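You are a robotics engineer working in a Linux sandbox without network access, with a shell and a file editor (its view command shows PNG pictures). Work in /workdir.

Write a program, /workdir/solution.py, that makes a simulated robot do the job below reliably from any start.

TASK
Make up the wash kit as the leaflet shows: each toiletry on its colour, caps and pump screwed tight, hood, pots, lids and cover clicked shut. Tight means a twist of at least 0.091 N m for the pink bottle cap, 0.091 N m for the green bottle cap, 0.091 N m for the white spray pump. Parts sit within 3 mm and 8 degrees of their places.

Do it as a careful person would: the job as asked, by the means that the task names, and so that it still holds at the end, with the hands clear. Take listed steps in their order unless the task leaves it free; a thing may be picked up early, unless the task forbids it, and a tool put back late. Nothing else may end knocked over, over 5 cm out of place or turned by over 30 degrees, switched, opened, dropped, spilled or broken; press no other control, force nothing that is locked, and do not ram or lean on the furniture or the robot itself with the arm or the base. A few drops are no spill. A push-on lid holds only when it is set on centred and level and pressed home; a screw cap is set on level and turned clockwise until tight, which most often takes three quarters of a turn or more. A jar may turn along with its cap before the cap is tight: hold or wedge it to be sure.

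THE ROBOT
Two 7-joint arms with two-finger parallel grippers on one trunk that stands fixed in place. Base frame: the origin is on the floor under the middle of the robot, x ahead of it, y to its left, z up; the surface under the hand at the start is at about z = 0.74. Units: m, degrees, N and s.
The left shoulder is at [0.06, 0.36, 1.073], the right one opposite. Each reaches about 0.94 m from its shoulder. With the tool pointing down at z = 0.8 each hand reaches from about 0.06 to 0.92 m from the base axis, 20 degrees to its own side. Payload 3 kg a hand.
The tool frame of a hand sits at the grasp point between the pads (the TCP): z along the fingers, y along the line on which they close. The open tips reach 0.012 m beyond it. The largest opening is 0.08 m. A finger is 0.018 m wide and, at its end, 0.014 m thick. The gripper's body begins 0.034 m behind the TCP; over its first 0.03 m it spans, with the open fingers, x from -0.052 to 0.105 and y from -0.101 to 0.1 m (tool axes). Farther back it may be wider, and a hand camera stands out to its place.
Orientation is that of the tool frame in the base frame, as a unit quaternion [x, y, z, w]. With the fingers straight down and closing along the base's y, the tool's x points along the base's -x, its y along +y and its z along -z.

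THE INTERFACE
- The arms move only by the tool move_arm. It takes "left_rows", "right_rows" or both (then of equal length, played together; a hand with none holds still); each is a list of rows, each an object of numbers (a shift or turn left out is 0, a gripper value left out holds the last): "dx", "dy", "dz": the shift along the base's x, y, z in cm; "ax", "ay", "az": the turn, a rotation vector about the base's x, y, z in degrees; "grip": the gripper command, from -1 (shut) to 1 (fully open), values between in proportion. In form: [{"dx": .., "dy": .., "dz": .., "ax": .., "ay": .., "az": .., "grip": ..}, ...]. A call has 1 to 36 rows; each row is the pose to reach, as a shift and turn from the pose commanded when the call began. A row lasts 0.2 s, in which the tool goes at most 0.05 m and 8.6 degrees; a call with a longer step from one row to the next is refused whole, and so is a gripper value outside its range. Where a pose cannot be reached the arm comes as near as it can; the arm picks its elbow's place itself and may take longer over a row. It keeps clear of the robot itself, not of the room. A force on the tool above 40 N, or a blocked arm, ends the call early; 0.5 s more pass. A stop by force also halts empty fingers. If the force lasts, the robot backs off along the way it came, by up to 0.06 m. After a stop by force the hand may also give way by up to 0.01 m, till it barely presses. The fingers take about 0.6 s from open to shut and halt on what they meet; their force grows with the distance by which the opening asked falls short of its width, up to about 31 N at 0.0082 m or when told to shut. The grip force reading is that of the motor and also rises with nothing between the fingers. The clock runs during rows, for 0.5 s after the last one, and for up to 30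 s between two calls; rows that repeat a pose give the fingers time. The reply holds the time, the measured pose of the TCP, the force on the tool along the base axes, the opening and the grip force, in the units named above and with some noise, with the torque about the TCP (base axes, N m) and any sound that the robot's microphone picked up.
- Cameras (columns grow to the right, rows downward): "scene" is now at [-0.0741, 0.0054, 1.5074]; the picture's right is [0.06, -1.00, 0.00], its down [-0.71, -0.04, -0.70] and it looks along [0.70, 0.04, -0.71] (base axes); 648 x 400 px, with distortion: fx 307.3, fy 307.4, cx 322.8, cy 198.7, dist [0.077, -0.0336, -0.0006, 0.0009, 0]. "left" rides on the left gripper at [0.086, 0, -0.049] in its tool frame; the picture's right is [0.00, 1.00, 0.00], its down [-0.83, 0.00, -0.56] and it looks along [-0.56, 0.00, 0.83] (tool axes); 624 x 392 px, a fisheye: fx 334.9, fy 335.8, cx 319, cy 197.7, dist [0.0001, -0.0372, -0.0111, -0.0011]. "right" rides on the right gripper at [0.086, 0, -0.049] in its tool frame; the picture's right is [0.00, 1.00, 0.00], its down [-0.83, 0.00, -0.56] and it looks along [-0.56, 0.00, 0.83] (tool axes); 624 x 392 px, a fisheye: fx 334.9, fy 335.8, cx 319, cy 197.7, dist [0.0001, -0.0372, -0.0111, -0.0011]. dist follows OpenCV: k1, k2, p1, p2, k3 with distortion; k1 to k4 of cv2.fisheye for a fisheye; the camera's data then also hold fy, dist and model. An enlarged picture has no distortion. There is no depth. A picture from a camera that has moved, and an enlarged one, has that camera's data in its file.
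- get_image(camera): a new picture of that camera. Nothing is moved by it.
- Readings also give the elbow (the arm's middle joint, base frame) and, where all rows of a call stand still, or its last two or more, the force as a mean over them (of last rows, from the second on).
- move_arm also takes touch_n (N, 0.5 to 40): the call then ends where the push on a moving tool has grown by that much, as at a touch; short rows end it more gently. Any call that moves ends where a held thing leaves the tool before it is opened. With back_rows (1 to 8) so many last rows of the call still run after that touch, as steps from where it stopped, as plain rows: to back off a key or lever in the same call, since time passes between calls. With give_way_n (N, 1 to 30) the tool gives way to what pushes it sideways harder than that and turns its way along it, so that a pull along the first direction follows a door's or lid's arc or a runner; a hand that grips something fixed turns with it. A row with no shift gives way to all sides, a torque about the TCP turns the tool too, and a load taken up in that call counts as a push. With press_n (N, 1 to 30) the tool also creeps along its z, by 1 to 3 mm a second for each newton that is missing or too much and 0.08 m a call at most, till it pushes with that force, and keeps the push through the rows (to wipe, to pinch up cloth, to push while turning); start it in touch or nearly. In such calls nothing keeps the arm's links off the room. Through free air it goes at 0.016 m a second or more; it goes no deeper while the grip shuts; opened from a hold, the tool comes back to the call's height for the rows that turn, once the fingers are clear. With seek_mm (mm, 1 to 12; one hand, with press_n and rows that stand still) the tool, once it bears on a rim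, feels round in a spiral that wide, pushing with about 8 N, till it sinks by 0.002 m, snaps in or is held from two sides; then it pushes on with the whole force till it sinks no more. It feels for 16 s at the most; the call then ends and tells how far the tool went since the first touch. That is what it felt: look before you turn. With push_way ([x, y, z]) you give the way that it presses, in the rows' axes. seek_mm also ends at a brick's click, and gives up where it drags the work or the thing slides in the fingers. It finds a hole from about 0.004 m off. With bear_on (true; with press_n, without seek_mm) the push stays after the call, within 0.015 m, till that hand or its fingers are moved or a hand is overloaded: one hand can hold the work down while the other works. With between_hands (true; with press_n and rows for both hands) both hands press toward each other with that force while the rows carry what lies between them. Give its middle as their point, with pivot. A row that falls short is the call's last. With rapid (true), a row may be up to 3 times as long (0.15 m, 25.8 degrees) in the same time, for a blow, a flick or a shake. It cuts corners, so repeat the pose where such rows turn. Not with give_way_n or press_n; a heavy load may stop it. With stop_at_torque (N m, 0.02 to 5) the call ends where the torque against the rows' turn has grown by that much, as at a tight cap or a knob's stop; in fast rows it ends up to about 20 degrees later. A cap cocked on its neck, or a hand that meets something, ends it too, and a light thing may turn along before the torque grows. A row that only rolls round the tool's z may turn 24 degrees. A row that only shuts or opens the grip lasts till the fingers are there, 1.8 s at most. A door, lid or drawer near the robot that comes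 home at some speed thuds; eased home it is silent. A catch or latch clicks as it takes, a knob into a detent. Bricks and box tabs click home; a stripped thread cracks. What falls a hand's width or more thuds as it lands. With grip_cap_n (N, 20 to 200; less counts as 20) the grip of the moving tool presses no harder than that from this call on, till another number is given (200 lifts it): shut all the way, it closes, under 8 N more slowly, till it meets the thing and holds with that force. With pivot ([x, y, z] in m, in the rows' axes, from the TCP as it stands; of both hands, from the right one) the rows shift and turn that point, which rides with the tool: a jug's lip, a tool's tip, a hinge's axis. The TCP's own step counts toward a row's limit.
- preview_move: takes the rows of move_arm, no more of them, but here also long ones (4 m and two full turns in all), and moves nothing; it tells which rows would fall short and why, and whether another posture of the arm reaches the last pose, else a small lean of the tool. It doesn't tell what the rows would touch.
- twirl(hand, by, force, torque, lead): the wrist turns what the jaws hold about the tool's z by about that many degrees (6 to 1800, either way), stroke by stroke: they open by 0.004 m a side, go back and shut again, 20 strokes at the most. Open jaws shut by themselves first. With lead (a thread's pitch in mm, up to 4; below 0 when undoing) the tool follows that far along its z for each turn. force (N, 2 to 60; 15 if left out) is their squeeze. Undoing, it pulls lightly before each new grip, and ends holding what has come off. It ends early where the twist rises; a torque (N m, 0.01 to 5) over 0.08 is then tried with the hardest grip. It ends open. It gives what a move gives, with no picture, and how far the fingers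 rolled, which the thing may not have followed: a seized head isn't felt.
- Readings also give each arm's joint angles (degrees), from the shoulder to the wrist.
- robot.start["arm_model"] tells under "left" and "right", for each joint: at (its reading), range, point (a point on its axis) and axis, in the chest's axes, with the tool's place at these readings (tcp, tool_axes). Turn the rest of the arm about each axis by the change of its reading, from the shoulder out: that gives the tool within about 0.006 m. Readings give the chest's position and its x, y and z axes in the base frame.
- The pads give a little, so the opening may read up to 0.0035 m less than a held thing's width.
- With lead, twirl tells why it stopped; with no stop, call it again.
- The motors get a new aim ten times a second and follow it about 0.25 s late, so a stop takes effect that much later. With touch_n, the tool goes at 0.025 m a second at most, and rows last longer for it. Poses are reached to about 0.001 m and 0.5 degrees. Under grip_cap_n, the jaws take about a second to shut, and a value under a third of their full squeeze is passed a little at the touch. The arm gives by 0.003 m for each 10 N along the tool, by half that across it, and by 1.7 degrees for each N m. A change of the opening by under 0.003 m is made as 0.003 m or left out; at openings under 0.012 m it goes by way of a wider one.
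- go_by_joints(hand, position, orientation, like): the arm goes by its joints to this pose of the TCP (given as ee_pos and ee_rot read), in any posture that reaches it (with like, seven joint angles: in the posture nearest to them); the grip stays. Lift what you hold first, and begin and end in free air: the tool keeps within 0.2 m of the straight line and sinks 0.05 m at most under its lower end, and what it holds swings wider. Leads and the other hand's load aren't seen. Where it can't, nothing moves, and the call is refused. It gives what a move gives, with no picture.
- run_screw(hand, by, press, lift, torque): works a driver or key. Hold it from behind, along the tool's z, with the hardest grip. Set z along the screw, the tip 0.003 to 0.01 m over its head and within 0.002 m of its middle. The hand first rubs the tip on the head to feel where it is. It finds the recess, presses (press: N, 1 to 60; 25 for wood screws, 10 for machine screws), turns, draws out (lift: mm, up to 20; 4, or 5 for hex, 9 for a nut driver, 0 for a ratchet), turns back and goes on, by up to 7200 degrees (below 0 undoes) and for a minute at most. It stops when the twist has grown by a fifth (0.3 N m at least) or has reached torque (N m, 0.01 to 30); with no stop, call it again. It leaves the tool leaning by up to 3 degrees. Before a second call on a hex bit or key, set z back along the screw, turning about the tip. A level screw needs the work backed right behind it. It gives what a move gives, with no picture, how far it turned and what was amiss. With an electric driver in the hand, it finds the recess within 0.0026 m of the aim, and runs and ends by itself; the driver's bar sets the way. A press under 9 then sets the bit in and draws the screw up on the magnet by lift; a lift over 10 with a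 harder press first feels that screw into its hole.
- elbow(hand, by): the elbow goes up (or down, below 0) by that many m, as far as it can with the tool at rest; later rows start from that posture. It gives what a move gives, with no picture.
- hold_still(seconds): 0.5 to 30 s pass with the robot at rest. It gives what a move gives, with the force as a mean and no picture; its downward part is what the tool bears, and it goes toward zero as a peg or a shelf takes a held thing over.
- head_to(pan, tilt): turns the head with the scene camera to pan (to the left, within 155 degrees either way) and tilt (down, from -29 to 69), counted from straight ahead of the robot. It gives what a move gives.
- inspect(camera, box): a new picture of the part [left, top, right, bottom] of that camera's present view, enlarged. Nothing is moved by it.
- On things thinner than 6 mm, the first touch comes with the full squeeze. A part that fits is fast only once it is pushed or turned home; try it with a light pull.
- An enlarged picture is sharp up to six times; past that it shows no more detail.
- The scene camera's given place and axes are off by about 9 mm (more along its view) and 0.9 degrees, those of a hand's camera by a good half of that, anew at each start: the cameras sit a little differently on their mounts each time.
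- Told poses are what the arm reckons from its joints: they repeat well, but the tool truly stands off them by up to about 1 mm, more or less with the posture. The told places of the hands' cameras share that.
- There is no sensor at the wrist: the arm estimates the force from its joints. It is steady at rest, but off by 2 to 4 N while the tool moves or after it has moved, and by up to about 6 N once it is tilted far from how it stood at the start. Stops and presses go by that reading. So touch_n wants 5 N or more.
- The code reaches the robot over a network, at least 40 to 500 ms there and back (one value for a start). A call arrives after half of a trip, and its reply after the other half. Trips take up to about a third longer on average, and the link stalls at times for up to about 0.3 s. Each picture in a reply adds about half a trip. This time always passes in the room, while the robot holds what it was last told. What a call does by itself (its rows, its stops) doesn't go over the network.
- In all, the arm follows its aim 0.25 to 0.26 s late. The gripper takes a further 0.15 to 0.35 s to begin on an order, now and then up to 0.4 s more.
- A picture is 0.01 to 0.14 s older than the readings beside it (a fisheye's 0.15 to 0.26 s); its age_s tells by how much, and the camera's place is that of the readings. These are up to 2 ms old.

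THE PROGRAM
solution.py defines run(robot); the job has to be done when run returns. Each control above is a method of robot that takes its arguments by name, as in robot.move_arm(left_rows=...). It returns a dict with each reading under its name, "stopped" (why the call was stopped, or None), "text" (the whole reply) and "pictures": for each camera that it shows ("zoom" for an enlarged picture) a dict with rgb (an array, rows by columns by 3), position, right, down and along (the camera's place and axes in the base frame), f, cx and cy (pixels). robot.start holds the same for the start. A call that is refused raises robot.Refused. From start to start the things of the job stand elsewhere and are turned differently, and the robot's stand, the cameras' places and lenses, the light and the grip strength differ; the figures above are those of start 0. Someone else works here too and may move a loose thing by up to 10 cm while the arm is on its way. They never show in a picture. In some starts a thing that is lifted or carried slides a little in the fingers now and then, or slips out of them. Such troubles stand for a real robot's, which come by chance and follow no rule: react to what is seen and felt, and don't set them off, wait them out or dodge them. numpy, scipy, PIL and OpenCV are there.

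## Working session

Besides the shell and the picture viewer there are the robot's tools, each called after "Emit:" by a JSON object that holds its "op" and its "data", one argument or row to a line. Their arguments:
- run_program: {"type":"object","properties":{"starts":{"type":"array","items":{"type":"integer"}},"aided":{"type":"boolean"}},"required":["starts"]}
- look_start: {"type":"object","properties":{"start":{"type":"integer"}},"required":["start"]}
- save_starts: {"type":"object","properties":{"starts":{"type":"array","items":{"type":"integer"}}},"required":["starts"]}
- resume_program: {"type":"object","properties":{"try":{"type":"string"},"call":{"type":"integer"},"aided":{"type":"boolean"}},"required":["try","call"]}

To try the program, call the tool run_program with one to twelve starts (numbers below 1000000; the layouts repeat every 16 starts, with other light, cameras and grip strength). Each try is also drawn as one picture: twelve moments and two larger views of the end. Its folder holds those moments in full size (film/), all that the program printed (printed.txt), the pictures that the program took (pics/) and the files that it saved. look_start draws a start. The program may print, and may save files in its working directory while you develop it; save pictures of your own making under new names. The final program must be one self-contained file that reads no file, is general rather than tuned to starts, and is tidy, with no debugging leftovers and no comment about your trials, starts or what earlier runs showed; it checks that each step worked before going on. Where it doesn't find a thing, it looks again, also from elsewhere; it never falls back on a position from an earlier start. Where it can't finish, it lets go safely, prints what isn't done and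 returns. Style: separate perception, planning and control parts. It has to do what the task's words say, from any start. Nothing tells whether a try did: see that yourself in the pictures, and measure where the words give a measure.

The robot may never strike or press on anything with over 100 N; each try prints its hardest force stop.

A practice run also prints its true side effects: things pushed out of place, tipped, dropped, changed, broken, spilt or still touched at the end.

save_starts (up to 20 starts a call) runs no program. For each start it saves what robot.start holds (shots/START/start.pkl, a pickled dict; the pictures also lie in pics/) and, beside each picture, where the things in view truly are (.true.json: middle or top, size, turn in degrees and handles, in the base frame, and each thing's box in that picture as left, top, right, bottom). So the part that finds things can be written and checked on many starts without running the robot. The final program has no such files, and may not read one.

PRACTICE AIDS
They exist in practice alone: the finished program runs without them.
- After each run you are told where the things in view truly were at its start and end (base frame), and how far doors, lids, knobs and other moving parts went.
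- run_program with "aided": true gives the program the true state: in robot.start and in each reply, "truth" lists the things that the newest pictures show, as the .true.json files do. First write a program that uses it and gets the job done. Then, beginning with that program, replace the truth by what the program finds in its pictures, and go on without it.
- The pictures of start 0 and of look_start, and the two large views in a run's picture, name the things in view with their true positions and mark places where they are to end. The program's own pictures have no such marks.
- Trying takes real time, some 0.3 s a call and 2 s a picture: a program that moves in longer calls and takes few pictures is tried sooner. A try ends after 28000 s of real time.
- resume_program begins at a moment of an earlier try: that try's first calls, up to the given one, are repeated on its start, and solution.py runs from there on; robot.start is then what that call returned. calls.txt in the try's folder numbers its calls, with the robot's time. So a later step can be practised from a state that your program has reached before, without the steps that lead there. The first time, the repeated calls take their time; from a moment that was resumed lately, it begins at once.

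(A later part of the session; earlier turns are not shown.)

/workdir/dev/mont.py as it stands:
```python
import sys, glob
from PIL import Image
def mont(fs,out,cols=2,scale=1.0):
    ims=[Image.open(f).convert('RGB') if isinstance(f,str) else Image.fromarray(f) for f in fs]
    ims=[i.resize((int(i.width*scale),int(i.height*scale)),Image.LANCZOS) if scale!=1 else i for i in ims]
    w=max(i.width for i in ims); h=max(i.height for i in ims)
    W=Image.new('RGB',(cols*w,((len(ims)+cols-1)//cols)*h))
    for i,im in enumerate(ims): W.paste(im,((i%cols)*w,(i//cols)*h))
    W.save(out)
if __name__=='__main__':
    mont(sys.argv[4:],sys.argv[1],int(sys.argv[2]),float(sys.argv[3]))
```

```bash
cd /workdir; ls; ls src dev runs; cat build.sh; wc -l src/*
```

```text
__pycache__
build.sh
dev
pics
runs
shots
solution.py
src
start0
dev:
cal1.pkl
calx.py
col.py
col2.py
geo1.py
geo2.py
geo3.py
geo4.py
geox.py
h.pkl
leaf.py
lib0.py
mont.py
t1.py
tp.py
truth.py

runs:
002_start0
003_start1
004_start1
005_start1
006_start1
007_start1
008_start1
009_start1
010_start1

src:
0_head.py
1_parts.py
2_perception.py
#!/bin/bash
# build.sh [extra dev file]: concatenates src into solution.py
cd /workdir; cat src/[0-9]*.py "$@" > solution.py; python3 -m py_compile solution.py
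   84 src/0_head.py
  125 src/1_parts.py
  348 src/2_perception.py
  557 total
```

```bash
cd /workdir; cat src/0_head.py src/1_parts.py
```

```text
"""Makes up the travel wash kit in the leaflet's order, with two arms and their hand cameras.

Lengths are in mm, angles in degrees; a pose is a 4 x 4 matrix in the base frame.
The parts: geometry, the kit's shapes, perception, planning, control, and the job itself.
"""
import itertools
from dataclasses import dataclass

import cv2
import numpy as np
from scipy.ndimage import gaussian_filter1d, maximum_filter1d, uniform_filter1d
from scipy.optimize import least_squares
from scipy.spatial.transform import Rotation


class Trouble(Exception):
    """A step did not work out."""


# ======================================================================================
# Geometry
# ======================================================================================

def turn(axes, angles):
    return Rotation.from_euler(axes, angles, degrees=True).as_matrix()


def make_pose(place=(0, 0, 0), rotation=np.eye(3)):
    pose = np.eye(4)
    pose[:3, :3], pose[:3, 3] = rotation, place
    return pose


def upright(x=0.0, y=0.0, z=0.0, yaw=0.0):
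    return make_pose((x, y, z), turn("z", yaw))


def twist(vector):
    """The pose that shifts by vector[:3] and turns by the rotation vector vector[3:]."""
    return make_pose(vector[:3], Rotation.from_rotvec(vector[3:6], degrees=True).as_matrix())


def apply(pose, points):
    return np.asarray(points, float) @ pose[:3, :3].T + pose[:3, 3]


def inverse(pose):
    return make_pose(-pose[:3, 3] @ pose[:3, :3], pose[:3, :3].T)


def raised(pose, height):
    return upright(z=height) @ pose


def yaw_of(pose):
    return np.degrees(np.arctan2(pose[1, 0] - pose[0, 1], pose[0, 0] + pose[1, 1]))


def tilt_of(pose):
    return np.degrees(np.arccos(np.clip(pose[2, 2], -1, 1)))


def wrap(angle, period=360):
    return (angle + period / 2) % period - period / 2


def distance(a, b):
    return np.linalg.norm(a[:3, 3] - b[:3, 3])


def offset(a, b):
    """How far apart two poses are, seen from above."""
    return np.linalg.norm(a[:2, 3] - b[:2, 3])


def turn_between(a, b):
    """The rotation vector, in base axes, that takes pose a to pose b."""
    return Rotation.from_matrix(b[:3, :3] @ a[:3, :3].T).as_rotvec(degrees=True)


def ramp(value, zero, one):
    return np.clip((value - zero) / (one - zero), 0, 1)


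# ======================================================================================
# The kit: each shape stands on its own z = 0, turned as in the case (x along the rows)
# ======================================================================================

NOMINAL_TABLE = 740.0
FLOOR, RIM, LEDGE = 4.0, 24.0, 13.4
DOT_RADIUS = 14.95
CELLS = {"pink": (-54, 27), "green": (0, 27), "blue": (54, 27),
         "orange": (-54, -27), "yellow": (0, -27), "black": (54, -27)}
SQUARE = 5


def ring(z, a, b=None, power=2, centre=(0, 0)):
    """A level outline: an ellipse, or with a higher power a rounded square."""
    angle = np.linspace(0, 2 * np.pi, 48, endpoint=False)
    c, s = np.cos(angle), np.sin(angle)
    size = (abs(c) ** power + abs(s) ** power) ** (-1 / power)
    return np.c_[centre[0] + a * size * c, centre[1] + (b or a) * size * s, np.full(48, z)]


def rectangle(z, a, b, centre=(0, 0)):
    return np.array([(centre[0] + i * a, centre[1] + j * b, z) for i, j in ((1, 1), (-1, 1), (-1, -1), (1, -1))], float)


def lathe(*profile, power=2):
    """A convex piece from (z, half width[, half depth]) steps."""
    return np.array([ring(*step, power=power) for step in profile])


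def block(z0, z1, a, b, centre=(0, 0)):
    return np.array([rectangle(z0, a, b, centre), rectangle(z1, a, b, centre)])


def frame_bars(z0, z1, a, b, thickness):
    h = thickness / 2
    return ([block(z0, z1, a, h, (0, s * (b - h))) for s in (1, -1)]
            + [block(z0, z1, h, b, (s * (a - h), 0)) for s in (1, -1)])


def resample(loop, step):
    """Points at even steps round a closed line."""
    closed = np.vstack([loop, loop[:1]])
    run = np.r_[0, np.cumsum(np.linalg.norm(np.diff(closed, axis=0), axis=1))]
    at = np.linspace(0, run[-1], max(4, int(np.ceil(run[-1] / step))), endpoint=False)
    return np.stack([np.interp(at, run, closed[:, k]) for k in range(3)], axis=1)


def surface(pieces, step):
    """Points on the sides and tops of convex pieces."""
    loops = []
    for piece in pieces:
        rings = list(piece) + [0 * piece[-1] + piece[-1].mean(axis=0)]
        for low, high in zip(rings, rings[1:]):
            count = int(np.ceil(np.linalg.norm(high - low, axis=1).min() / step)) or 1
            loops += [low + (high - low) * k / count for k in range(count)]
    return np.vstack([resample(loop, step) for loop in loops])


class Shape:
    """pieces: convex pieces that show in the colour; rims: (loop, what is inside it), seen from above;
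    others: pieces that only take up room; period: the turn after which it looks the same (0: round)."""

    def __init__(self, colour, period, pieces, rims=(), others=(), step=3.5):
        self.colour, self.period, self.pieces, self.rims = colour, period, list(pieces), list(rims)
        self.points = surface(self.pieces + list(others), step)
        corners = np.vstack([p.reshape(-1, 3) for p in self.pieces] + [loop for loop, _ in self.rims])
        self.corners = corners
        self.middle = (corners.min(axis=0) + corners.max(axis=0)) / 2
        self.radius = np.linalg.norm(corners - self.middle, axis=1).max()
        self.height = self.points[:, 2].max()


def bottle_shape(colour):
    return Shape(colour, 0, [lathe((0, 20), (56.5, 20), (62.5, 10)), lathe((62.5, 10), (73.9, 10), (74.7, 9.2))],
                 [(ring(74.7, 6.9), "hollow")])


def pot_shape(colour):
    return Shape(colour, 0, [lathe((0, 21.4), (20.3, 21.6)), lathe((20.3, 18.2), (25.4, 18.2), (26.2, 17.2))],
                 [(ring(26.2, 15.3), "hollow")])


def cap_shape(colour, radius, height, bevel):
    return Shape(colour, 0, [lathe((0, radius), (height - bevel, radius), (height, radius - bevel))])


def divider_shape(half_length):
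    return Shape("blue", 180, [block(0, 18.8, half_length, 1.7)])


CASE = Shape("grey", 360, [],
             [(ring(FLOOR, DOT_RADIUS, centre=cell), colour) for colour, cell in CELLS.items()]
             + [(rectangle(RIM - 0.2, 79.1, 52.05), "hollow")],
             frame_bars(0, RIM, 82, 55, 3) + frame_bars(11, LEDGE, 85.7, 58.6, 3.6))
LONG_DIVIDER, SHORT_DIVIDER = divider_shape(78.5), divider_shape(51.5)
NOZZLE = Shape("white", 0, [lathe((8.0, 10), (9.7, 10)), lathe((9.7, 4.6), (16.1, 2.9))],
               [(ring(16.2, 1.2), "hollow")], [lathe((0, 6.9), (8, 6.9))], step=2.5)
PUMP = Shape("white", 0, [lathe((53.5, 13.6), (68.4, 13.7)), lathe((68.4, 9), (73.7, 9)), lathe((73.7, 6.5), (86.2, 6.5))],
             others=[lathe((0, 2), (53.5, 2))])
HOLDER = Shape("yellow", 90, [lathe((0, 22.8), (8.3, 23), power=SQUARE),
                              lathe((8.3, 20.3), (14.8, 20.3), (15.5, 19.5), power=SQUARE)],
               [(ring(15.4, 17.4, power=SQUARE), "hollow")])
SOAP = Shape("soap", 90, [lathe((0, 13.4), (3, 16.4), (18.1, 16.4), (21.1, 13.4), power=SQUARE)])
SOAP_LID = Shape("yellow", 90, [lathe((0, 23.1), (19.3, 23.2), (20.9, 21.6), power=SQUARE)])
TUBE = Shape("black", 180, [lathe((37, 13.1, 12.2), (52, 14.2, 9.7)), lathe((52, 14.2, 9.7), (68, 16.5, 5.7)),
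                            lathe((68, 16.5, 5.7), (84, 19, 1))],
             others=[lathe((0, 16.5), (15, 14.5), (17, 13), (37, 13)), block(84, 89, 19, 1)])
COVER = Shape("blue", 180, [block(98.3, 114.4, 29, 6.4)] + frame_bars(0, 8.3, 85.8, 58.9, 3),
              others=[block(8.3, 98.3, 85.8, 58.9)], step=6)
LEAFLET = Shape("paper", 360, [np.array([rectangle(0, 210, 1), rectangle(268, 210, 1, (0, 130))])], step=12)

SHAPES = {
    "long divider": LONG_DIVIDER, "first short divider": SHORT_DIVIDER, "second short divider": SHORT_DIVIDER,
    "pink bottle": bottle_shape("pink"), "green bottle": bottle_shape("green"), "blue bottle": bottle_shape("blue"),
    "first nozzle": NOZZLE, "second nozzle": NOZZLE, "pump": PUMP,
    "pink cap": cap_shape("pink", 13.7, 22.9, 1), "green cap": cap_shape("green", 13.7, 22.9, 1),
    "hood": cap_shape("blue", 11.8, 22.7, 0.8),
    "orange pot": pot_shape("orange"), "soap holder": HOLDER, "tube": TUBE,
    "soap": SOAP, "purple pot": pot_shape("purple"),
    "soap lid": SOAP_LID, "pot lid": cap_shape("purple", 21.7, 12.3, 1.7), "cover": COVER,
    "case": CASE, "leaflet": LEAFLET,
}
RACK_HEIGHT = {LONG_DIVIDER: 8.0, SHORT_DIVIDER: 8.0, NOZZLE: 8.0, PUMP: 12.0}
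```

```bash
cd /workdir; cat src/2_perception.py; cat dev/tp.py dev/t1.py dev/lib0.py
```

```text
# ======================================================================================
# Perception
# ======================================================================================

TABLE_TINT = np.array([1.05, 1.0, 0.86], np.float32)
HUES = {  # hue, its tolerance, least and greatest saturation
    "pink": (340, 20, 0.22, 1.1), "soap": (0, 26, 0.10, 0.36), "green": (120, 35, 0.22, 1.1),
    "blue": (210, 22, 0.26, 1.1), "purple": (275, 30, 0.16, 1.1),
    "orange": (26, 7.5, 0.58, 1.1), "yellow": (47, 8, 0.48, 1.1),
}


def likeness(rgb, colour):
    """0 to 1: how well pixels (balanced, table brightness near 1) show a colour."""
    hsv = cv2.cvtColor(np.ascontiguousarray(rgb, np.float32), cv2.COLOR_RGB2HSV)
    hue, saturation, value = hsv[..., 0], hsv[..., 1], hsv[..., 2]
    if colour == "black":
        return ramp(value, 0.42, 0.30) * ramp(saturation * value, 0.13, 0.08)
    if colour == "white":
        return ramp(saturation, 0.155, 0.115) * ramp(value, 0.5, 0.65)
    if colour == "paper":
        return ramp(saturation, 0.155, 0.125) * ramp(value, 0.8, 0.9)
    middle, tolerance, least, most = HUES[colour]
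    return (ramp(abs(wrap(hue - middle)), 1.2 * tolerance, 0.8 * tolerance) * ramp(value, 0.04, 0.1)
            * ramp(saturation, 0.85 * least, 1.15 * least) * ramp(saturation, most + 0.05, most - 0.05))


def told_pose(picture):
    axes = np.array([picture["right"], picture["down"], picture["along"]]).T
    return make_pose(1000 * np.array(picture["position"]), Rotation.from_matrix(axes).as_matrix())


class Camera:
    """A hand's camera, with what has been learnt of its mount, lens and colour cast."""

    def __init__(self, picture, tool):
        self.lens = picture
        self.told_mount = inverse(tool) @ told_pose(picture)
        self.mount_error, self.focus, self.gain = np.eye(4), 1.0, None

    @property
    def mount(self):
        return self.told_mount @ self.mount_error

    def balance(self, rgb):
        """Learns the colour cast from a picture that is mostly table."""
        pixels = rgb.reshape(-1, 3).astype(np.float32)
        table = pixels[(pixels.max(axis=1) < 248) & (pixels[:, 1] > 0.7 * np.median(pixels[:, 1]))
                       & (pixels[:, 2] < 0.95 * pixels[:, 1])]
        self.gain = TABLE_TINT / np.median(table / table[:, 1:2], axis=0)

    def box_round(self, tool, points):
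        """The part of the fisheye picture that holds the points."""
        local = apply(inverse(tool @ self.mount), points)
        aside = np.hypot(local[:, 0], local[:, 1]) + 1e-9
        angle = np.minimum(np.arctan2(aside, local[:, 2]), 1.0)
        bent = angle * np.polyval(list(self.lens["dist"])[::-1] + [1], angle ** 2)
        pixels = local[:, :2] * (self.lens["f"] * bent / aside)[:, None] + (self.lens["cx"], self.lens["cy"])
        size = np.array(self.lens["rgb"].shape[1::-1])
        low = np.clip(pixels.min(axis=0), 0, size - 60)
        high = np.clip(np.maximum(pixels.max(axis=0), low + 60), 0, size)
        return [int(v) for v in (*low, *high)]


class View:
    """An enlarged picture, which has no distortion."""

    def __init__(self, picture, camera):
        if camera.gain is None:
            camera.balance(picture["rgb"])
        self.picture, self.camera, self.told = picture, camera, told_pose(picture)
        image = cv2.GaussianBlur(picture["rgb"].astype(np.float32), (0, 0), 0.8) * camera.gain
        self.image = image / np.percentile(image[::4, ::4, 1], 80)
        self.size = np.array(image.shape[1::-1])
        self.centre = np.array([picture["cx"], picture["cy"]])

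    @property
    def pose(self):
        return self.told @ self.camera.mount_error

    @property
    def focal(self):
        return self.picture["f"] * self.camera.focus

    def project(self, points):
        local = apply(inverse(self.pose), points)
        return self.centre + self.focal * local[..., :2] / np.maximum(local[..., 2:], 5)

    def depth(self, points):
        return apply(inverse(self.pose), points)[..., 2]

    def scale(self, point):
        """Pixels for each mm at a point."""
        return self.focal / max(self.depth(point), 5)

    def on_level(self, pixel, z):
        eye = self.pose
        ray = eye[:3, :3] @ np.r_[(np.asarray(pixel) - self.centre) / self.focal, 1]
        return eye[:3, 3] + ray * (z - eye[2, 3]) / min(ray[2], -0.05)

    def holds(self, pixels, margin=0):
        return ((pixels >= margin) & (pixels < self.size - margin)).all(axis=-1)

    def sample(self, pixels):
        pixels = pixels.astype(np.float32)
        return cv2.remap(self.image, pixels[..., 0], pixels[..., 1], cv2.INTER_LINEAR, borderMode=cv2.BORDER_REPLICATE)

    def hidden(self, points, clutter):
        """Which of the points lie behind a cloud of other points."""
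        if clutter is None or not len(points):
            return np.zeros(len(points), bool)
        cell = 2.5 * self.scale(points.mean(axis=0))
        nearest = np.full((self.size / cell).astype(int) + 1, 1e4, np.float32)
        pixels, depth = self.project(clutter), self.depth(clutter)
        seen = self.holds(pixels) & (depth > 20)
        np.minimum.at(nearest, tuple((pixels[seen] / cell).astype(int).T), depth[seen])
        nearest = cv2.morphologyEx(nearest, cv2.MORPH_OPEN, np.ones((3, 3)))
        index = (np.clip(self.project(points), 0, self.size - 1) / cell).astype(int)
        return nearest[tuple(index.T)] < self.depth(points) - 4


@dataclass
class Edges:
    """Points on a shape's outline (in its own frame), and where a picture shows them."""
    points: np.ndarray
    normals: np.ndarray
    pixels: np.ndarray
    strength: np.ndarray

    def misfit(self, view, pose):
        """How far, in mm, each point lies outside its edge in the picture."""
        places = apply(pose, self.points)
        return ((view.project(places) - self.pixels) * self.normals).sum(axis=1) * view.depth(places) / view.focal


@dataclass
class Sighting:
    pose: np.ndarray
    support: float
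    edges: Edges = None


def outline(view, shape, pose, clutter=None):
    """The points of a shape at which a picture should show edges, their outward normals, and what lies inside."""
    loops = []
    for piece in shape.pieces:
        corners = piece.reshape(-1, 3)
        hull = cv2.convexHull(view.project(apply(pose, corners)).astype(np.float32), returnPoints=False)
        loops.append((corners[hull[:, 0]], shape.colour))
    hulls = [view.project(apply(pose, loop)).astype(np.float32) for loop, _ in loops]
    points, normals, kinds = [], [], []
    for k, (loop, kind) in enumerate(loops + shape.rims):
        length = np.linalg.norm(loop - np.roll(loop, 1, axis=0), axis=1).sum()
        local = resample(loop, min(shape.radius / 18, length / 16))
        pixels = view.project(apply(pose, local))
        way = np.roll(pixels, -1, axis=0) - np.roll(pixels, 1, axis=0)
        way *= np.sign(cv2.contourArea(pixels.astype(np.float32), True)) / (np.linalg.norm(way, axis=1)[:, None] + 1e-9)
        keep = view.holds(pixels, 4)
        for m, hull in enumerate(hulls if k < len(hulls) else []):
            if m != k:
                keep &= [cv2.pointPolygonTest(hull, tuple(pixel), True) < -1 for pixel in pixels]
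        points.append(local[keep])
        normals.append(way[keep, ::-1] * (1, -1))
        kinds += [kind] * keep.sum()
    points, normals, kinds = np.vstack(points), np.vstack(normals), np.array(kinds)
    seen = ~view.hidden(apply(pose, points), clutter)
    return points[seen], normals[seen], kinds[seen]


def edge_scores(view, pixels, normals, kinds, steps):
    """For steps along each normal: how much the picture there looks like the edge that is expected."""
    strips = view.sample(pixels[:, None] + steps[None, :, None] * normals[:, None])
    slope = gaussian_filter1d(strips, 2, axis=1, order=1) / (uniform_filter1d(strips.max(axis=2), 9, axis=1) + 0.15)[..., None]
    scores = np.linalg.norm(slope, axis=2)
    for kind in set(kinds):
        rows = kinds == kind
        if kind == "hollow":
            scores[rows] *= slope[rows].sum(axis=2) > 0
        else:
            like = uniform_filter1d(likeness(strips[rows], kind), 5, axis=1)
            scores[rows] *= np.roll(like, 6, axis=1) * (1 - 0.7 * np.roll(like, -6, axis=1))
    scores[:, :6] = scores[:, -6:] = 0
    return np.sqrt(scores / (scores + 0.04))


def match_edges(view, shape, pose, span, clutter=None, vote=False):
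    """Finds the shape's edges within span mm; with vote, round the common shift that suits most of them."""
    points, normals, kinds = outline(view, shape, pose, clutter)
    if len(points) < 12:
        return None
    pixels = view.project(apply(pose, points))
    reach = max(span * view.scale(apply(pose, shape.middle)), 2.0)
    steps = np.arange(-np.ceil(1.5 * reach) - 4, np.ceil(1.5 * reach) + 4.1, 0.5)
    scores = edge_scores(view, pixels, normals, kinds, steps)
    rows, expected = np.arange(len(points)), np.zeros(len(points))
    if vote:
        grid = np.linspace(-reach, reach, 21)
        shifts = np.array(list(itertools.product(grid, grid)))
        broad = maximum_filter1d(scores, int(reach / 3) | 1, axis=1)
        columns = np.rint(2 * (shifts @ normals.T - steps[0])).astype(int)
        votes = (broad[rows, columns] ** 2).sum(axis=1) * (1 - 0.05 * (shifts ** 2).sum(axis=1) / reach ** 2)
        expected, reach = normals @ shifts[votes.argmax()], max(reach / 3, 2.0)
    best = (scores * np.exp(-0.5 * ((steps - expected[:, None]) / reach) ** 4)).argmax(axis=1)
    return Edges(points, normals, pixels + steps[best, None] * normals, ramp(scores[rows, best], 0.15, 0.45))


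def fit_shape(view, shape, guess, sigma, span, clutter=None, axes=np.eye(3)):
    """Refines a pose on a picture's edges. sigma tells how far it may shift and turn along the given axes."""
    about = make_pose(apply(guess, shape.middle), axes)
    sigma = np.array(sigma, float)
    change = np.zeros(6)

    def moved(vector):
        return about @ twist(vector) @ inverse(about) @ guess

    fine = max(0.25, 1.0 / view.scale(about[:3, 3]))
    for k, width in enumerate((span, max(span / 3, 3 * fine), 3 * fine, 2 * fine)):
        edges = match_edges(view, shape, moved(change), width, clutter, vote=k == 0)
        if edges is None:
            return Sighting(guess, 0.0)
        for softness in (1.0, 0.5, 0.3, 0.3):
            misfit = edges.misfit(view, moved(change))
            slopes = np.stack([(edges.misfit(view, moved(change + 0.01 * e)) - misfit) / 0.01 for e in np.eye(6)], axis=1)
            weights = edges.strength / (1 + (misfit / (softness * width)) ** 2) ** 2 * 12 / len(misfit) / (0.4 * fine) ** 2
            normal = slopes.T @ (slopes * weights[:, None]) + np.diag(sigma ** -2)
            change -= np.linalg.solve(normal, slopes.T @ (weights * misfit) + change / sigma ** 2)
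    close = abs(edges.misfit(view, moved(change))) < 1.6 * fine
    return Sighting(moved(change), float(np.mean(close * edges.strength)), edges)


def standing(shape, shift=10.0, height=0.3):
    """The sigma of a thing that stands on a known level."""
    return shift, shift, height, 0.05, 0.05, 10.0 if shape.period else 0.01


def silhouette(view, shape, pose, shrink):
    """A template that rewards the shape's colour inside its outline and punishes it round about."""
    hulls = [cv2.convexHull(view.project(apply(pose, piece.reshape(-1, 3))).astype(np.float32))[:, 0] * shrink
             for piece in shape.pieces]
    corner = np.floor(np.vstack(hulls).min(axis=0)) - 5
    inside = np.zeros((np.vstack(hulls).max(axis=0) - corner + 6).astype(int)[::-1], np.uint8)
    for hull in hulls:
        cv2.fillConvexPoly(inside, np.rint(16 * (hull - corner)).astype(np.int32), 1, shift=4)
    border = cv2.dilate(inside, np.ones((9, 9))) - cv2.dilate(inside, np.ones((3, 3)))
    return (inside / inside.sum() - border / border.sum()).astype(np.float32), corner


def rough_places(view, shape, level, yaws):
    """Poses, best first, at which a standing shape covers a patch of its colour."""
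    mask = likeness(view.image, shape.colour)
    _, _, stats, centres = cv2.connectedComponentsWithStats((mask > 0.5).astype(np.uint8))
    found = []
    for (left, top, width, height, area), centre in zip(stats[1:], centres[1:]):
        middle = view.on_level(centre, level + shape.middle[2])
        extent = shape.radius * view.scale(middle)
        if area < max(12, 0.03 * extent ** 2) or view.depth(middle) > 900:
            continue
        shrink = min(1.0, max(24 / extent, 1.0 / view.scale(middle)))
        small = cv2.resize(mask, None, fx=shrink, fy=shrink, interpolation=cv2.INTER_AREA)
        options = []
        for yaw in yaws:
            pose = upright(*middle[:2], level, yaw)
            for _ in range(2):
                template, corner = silhouette(view, shape, pose, shrink)
                rim = np.array(template.shape[::-1])
                if rim.max() > 700:
                    break
                padded = cv2.copyMakeBorder(small, rim[1], rim[1], rim[0], rim[0], cv2.BORDER_CONSTANT)
                low = (np.array([left, top]) * shrink).astype(int)
                high = (np.array([left + width, top + height]) * shrink).astype(int) + 2 * rim
                response = cv2.matchTemplate(padded[low[1]:high[1], low[0]:high[0]], template, cv2.TM_CCORR)
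                _, score, _, at = cv2.minMaxLoc(response)
                anchor = apply(pose, shape.middle)
                place = view.on_level(view.project(anchor) + (low + at - rim - corner) / shrink, anchor[2])
                pose = upright(*(place - anchor)[:2]) @ pose
                if np.linalg.norm(place - anchor) < 0.3 * shape.radius:
                    options.append((score, pose))
                    break
        found += sorted(options, key=lambda option: -option[0])[:1]
    return [pose for score, pose in sorted(found, key=lambda option: -option[0]) if score > 0.3]


def detect(view, shape, level, clutter=None, most=4):
    """Sightings of a standing shape anywhere in a picture, best first."""
    yaws = np.arange(0, shape.period, 270 / shape.radius) - 90 - shape.period / 2 if shape.period else [-90]
    sightings = []
    for pose in rough_places(view, shape, level, yaws)[:most]:
        if view.holds(view.project(apply(pose, shape.corners))).mean() > 0.7:
            sightings.append(fit_shape(view, shape, pose, standing(shape), 4, clutter))
    return sorted(sightings, key=lambda sighting: -sighting.support)


def detect_case(view, level, slack=0.3):
    """The case, found by the pattern of its coloured dots."""
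    dots = {}
    for colour in CELLS:
        _, _, stats, centres = cv2.connectedComponentsWithStats((likeness(view.image, colour) > 0.5).astype(np.uint8))
        places = [view.on_level(centre, level + FLOOR) for centre in centres[1:]]
        dots[colour] = [place[:2] for place, area in zip(places, stats[1:, 4]) if 200 < area / view.scale(place) ** 2 < 1200]
    best, best_score = None, 3.0
    for first, second in itertools.combinations(CELLS, 2):
        for a, b in itertools.product(dots[first], dots[second]):
            u, v = b - a, np.subtract(CELLS[second], CELLS[first])
            yaw = np.degrees(np.arctan2(u[1], u[0]) - np.arctan2(v[1], v[0]))
            pose = upright(*(a + b) / 2, level, yaw) @ upright(*-np.add(CELLS[first], CELLS[second]) / 2)
            score = sum(max([ramp(np.linalg.norm(apply(pose, (*cell, 0))[:2] - dot), 15, 3) for dot in dots[colour]] + [0])
                        for colour, cell in CELLS.items())
            if score > best_score:
                best, best_score = pose, score
    if best is None:
        return None
    walls = apply(best, CASE.points)
    sigma = (10, 10, slack, 0.1 * slack, 0.1 * slack, 5)
    rough = fit_shape(view, CASE, best, sigma, 8, walls)
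    return fit_shape(view, CASE, rough.pose, sigma, 2, apply(rough.pose, CASE.points))


def calibrate(camera, sightings):
    """Adjusts a camera's mount and focus so that its views of the case agree. Returns the case's pose and the rest error."""
    first = sightings[0][1].pose

    def misfits(values):
        camera.mount_error, camera.focus = twist(values[:6]), 1 + values[6] / 100
        case = upright(*values[7:])
        return np.concatenate([s.edges.misfit(view, case) * s.edges.strength for view, s in sightings] + [values[6:7]])

    values = np.r_[np.zeros(7), first[:3, 3], yaw_of(first)]
    for softness in (3.0, 0.5, 0.2):
        values = least_squares(misfits, values, loss="soft_l1", f_scale=softness).x
    return upright(*values[7:]), float(np.median(abs(misfits(values))))


def label_yaw(view, pose):
    """The yaw of a bottle, from the edges of its label; None if neither shows."""
    angles = np.arange(0, 360, 2.0)
    around = np.c_[np.cos(np.radians(angles)), np.sin(np.radians(angles)), 0 * angles]
    foot = pose[:3, 3]
    points = foot + 20 * around[None] + np.arange(26, 50, 2)[:, None, None] * (0, 0, 1)
    saturation = cv2.cvtColor(view.sample(view.project(points)), cv2.COLOR_RGB2HSV)[..., 1]
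    white = ramp(np.percentile(saturation, 35, axis=0), 0.3, 0.2)
    toward = view.pose[:3, 3] - foot
    seen = around[:, :2] @ toward[:2] / np.linalg.norm(toward[:2]) > 0.4
    if not 5 < white[seen].sum() < seen.sum() - 3:
        return None
    errors = [abs((abs(wrap(angles - centre)) < 52) - white)[seen].sum() for centre in np.arange(360)]
    return wrap(np.argmin(gaussian_filter1d(errors, 1.5, mode="wrap")) + 90.0)


import sys,pickle,time,json; sys.path.insert(0,'/workdir'); sys.path.insert(0,'/workdir/dev')
import glob
src=''.join(open(f).read() for f in sorted(glob.glob('/workdir/src/[0-9]*.py')))
open('/tmp/sol_now.py','w').write(src); sys.path.insert(0,'/tmp')
from sol_now import *
from mont import mont
from PIL import Image
np.set_printoptions(precision=2,suppress=True,linewidth=200)
def draw(view,sight,im=None):
    im=view.picture['rgb'].copy() if im is None else im
    if sight is not None and sight.edges is not None:
        e=sight.edges; m=abs(e.misfit(view,sight.pose))<max(.4,1.6/view.scale(sight.pose[:3,3]))
        for q,ok,s in zip(view.project(apply(sight.pose,e.points)),m,e.strength): cv2.circle(im,tuple(np.rint(q).astype(int)),2,(0,255,255) if ok and s>.5 else (255,0,0),-1)
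    return im
def show(T): return '%.2f %.2f %.2f y%.2f t%.1f'%(*T[:3,3],yaw_of(T),tilt_of(T))
def load(f):
    f=f.replace('.png','')
    p=json.load(open(f+'.json')); p={k:(np.array(v) if isinstance(v,list) else v) for k,v in p.items()}; p['rgb']=np.array(Image.open(f+'.png').convert('RGB')); return p
from tp import *
D=pickle.load(open('/workdir/runs/009_start1/cal.pkl','rb')); st=pickle.load(open('/workdir/shots/1/start.pkl','rb'))
cams={}; tab={}
for side in ('left','right'):
    tool=make_pose(1000*np.array(st[side+'_ee_pos']),Rotation.from_quat(st[side+'_ee_rot']).as_matrix())
    cam=cams[side]=Camera(st['pictures'][side],tool); t=time.time()
    views=[View(d['pic'],cam) for d in D if d['name']=='case' and d['side']==side]
    S=[(v,detect_case(v,740,15)) for v in views]; print([round(s.support,2) for v,s in S], cam.gain)
    case,err=calibrate(cam,S); print(side,show(case),err,cam.mount_error[:3,3],cam.focus,time.time()-t); tab[side]=case[2,3]
    for sub in ([0,2,6,7],[0,3,6,8],[1,2,5,7,9],[0,2,3,6,7,9]):
        c2=Camera(st['pictures'][side],tool); c2.gain=cam.gain
        c,e=calibrate(c2,[(View(S[i][0].picture,c2),S[i][1]) for i in sub]); print('  ',sub,show(c),round(e,3),c2.mount_error[:3,3],round(c2.focus,4))
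M=dict(nozzle='first nozzle',pump='pump',cap='pink cap',hood='hood',plid='pot lid',ylid='soap lid',cover='cover',bottle='pink bottle',opot='orange pot',holder='soap holder',soap='soap',ppot='purple pot',tube='tube',rack='long divider')
ims=[]
for d in D[:-1]:
    if d['name']=='case': continue
    v=View(d['pic'],cams[d['side']]); sh=SHAPES[M[d['name']]]; t=time.time()
    ss=detect(v,sh,tab[d['side']]+RACK_HEIGHT.get(sh,0))
    print(d['name'],[(show(s.pose),round(s.support,2)) for s in ss[:2]],round(time.time()-t,2), label_yaw(v,ss[0].pose) if d['name']=='bottle' else '')
    ims.append(draw(v,ss[0] if ss else None))
mont(ims,'/workdir/pics/m.png',7,0.4)
pickle.dump((cams,tab),open('/tmp/cams1.pkl','wb'))
import numpy as np, cv2, pickle
from scipy.spatial.transform import Rotation as Rot
DOWN = np.array([[-1.,0,0],[0,1,0],[0,0,-1]])
def Rz(d): return Rot.from_euler('z',d,degrees=True).as_matrix()
def Ry(d): return Rot.from_euler('y',d,degrees=True).as_matrix()
def Rx(d): return Rot.from_euler('x',d,degrees=True).as_matrix()
class Arm:
    def __init__(s, robot, side):
        s.robot=robot; s.side=side; s.take(robot.start)
        s.sh=np.array([0.06,0.36 if side=='left' else -0.36,1.073])
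    def take(s,r):
        s.r=r; s.p=np.array(r[s.side+'_ee_pos'],float); s.R=Rot.from_quat(r[s.side+'_ee_rot']).as_matrix()
        s.w=r[s.side+'_gripper_width']; s.f=np.array(r[s.side+'_wrist_force'])
        return r
    def stretch(s,p,R):
        d=s.sh-(p-0.207*R[:,2]); h=d@R[:,2]; rho=np.linalg.norm(d-h*R[:,2])
        return np.hypot(rho-0.088,h)
    def go(s,p=None,R=None,grip=None,step=0.04,astep=8,**kw):
        p=s.p if p is None else np.array(p,float); R=s.R if R is None else R
        d=p-s.p; rv=Rot.from_matrix(R@s.R.T).as_rotvec(degrees=True)
        n=max(1,int(np.ceil(max(np.linalg.norm(d)/step,np.linalg.norm(rv)/astep))))
        rows=[]
        for i in range(1,n+1):
            f=i/n
            row=dict(dx=100*d[0]*f,dy=100*d[1]*f,dz=100*d[2]*f,ax=rv[0]*f,ay=rv[1]*f,az=rv[2]*f)
            if grip is not None: row['grip']=grip
            rows.append(row)
        r=s.take(s.robot.move_arm(**{s.side+'_rows':rows},**kw))
        s.show(r)
        return r
    def show(s,r):
        ex=[l for l in r['text'].split('\n') if not l.startswith(('left_','right_','chest','head','time_s',s.side+' joints allow'))]
        if ex or r['stopped']: print('   !',r['stopped'],ex)
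    def grip(s,g,**kw):
        r=s.take(s.robot.move_arm(**{s.side+'_rows':[dict(grip=g)]},**kw)); s.show(r); return r
    def state(s,tag=''):
        print(tag,'t',s.r['time_s'],'p',s.p,'w',s.w,'gf',s.r[s.side+'_gripper_force'],'f',s.f,'tq',s.r[s.side+'_wrist_torque'],'q',s.r[s.side+'_joint angles'])
    def radial(s,t): return np.degrees(np.arctan2(t[1]-s.sh[1],t[0]-s.sh[0]))
CAM_T=np.array([0.086,0,-0.049]); CAM_AL=np.array([-0.56,0,0.8285])
def view_pose(target,dist,az,off):
    R=Rz(az)@Ry(34.06-off)@DOWN
    c=np.array(target)-dist*(R@CAM_AL)
    return c-R@CAM_T,R
def zoom_centre(robot,side,half):
    return robot.inspect(camera=side,box=[int(319-half),int(198-half),int(319+half),int(198+half)])
def zoom_at(robot,A,P,half):
    d=A.R.T@(np.array(P)-A.p)-CAM_T
    x,y,z=d[1],d@[-0.8285,0,-0.56],d@CAM_AL
    th=np.arctan2(np.hypot(x,y),z); k=335*th*(1-0.037*th**4)/max(np.hypot(x,y),1e-9)
    u,v=319+k*x,198+k*y
    return robot.inspect(camera=A.side,box=[int(max(0,u-half)),int(max(0,v-half)),int(min(624,u+half)),int(min(392,v+half))])
```

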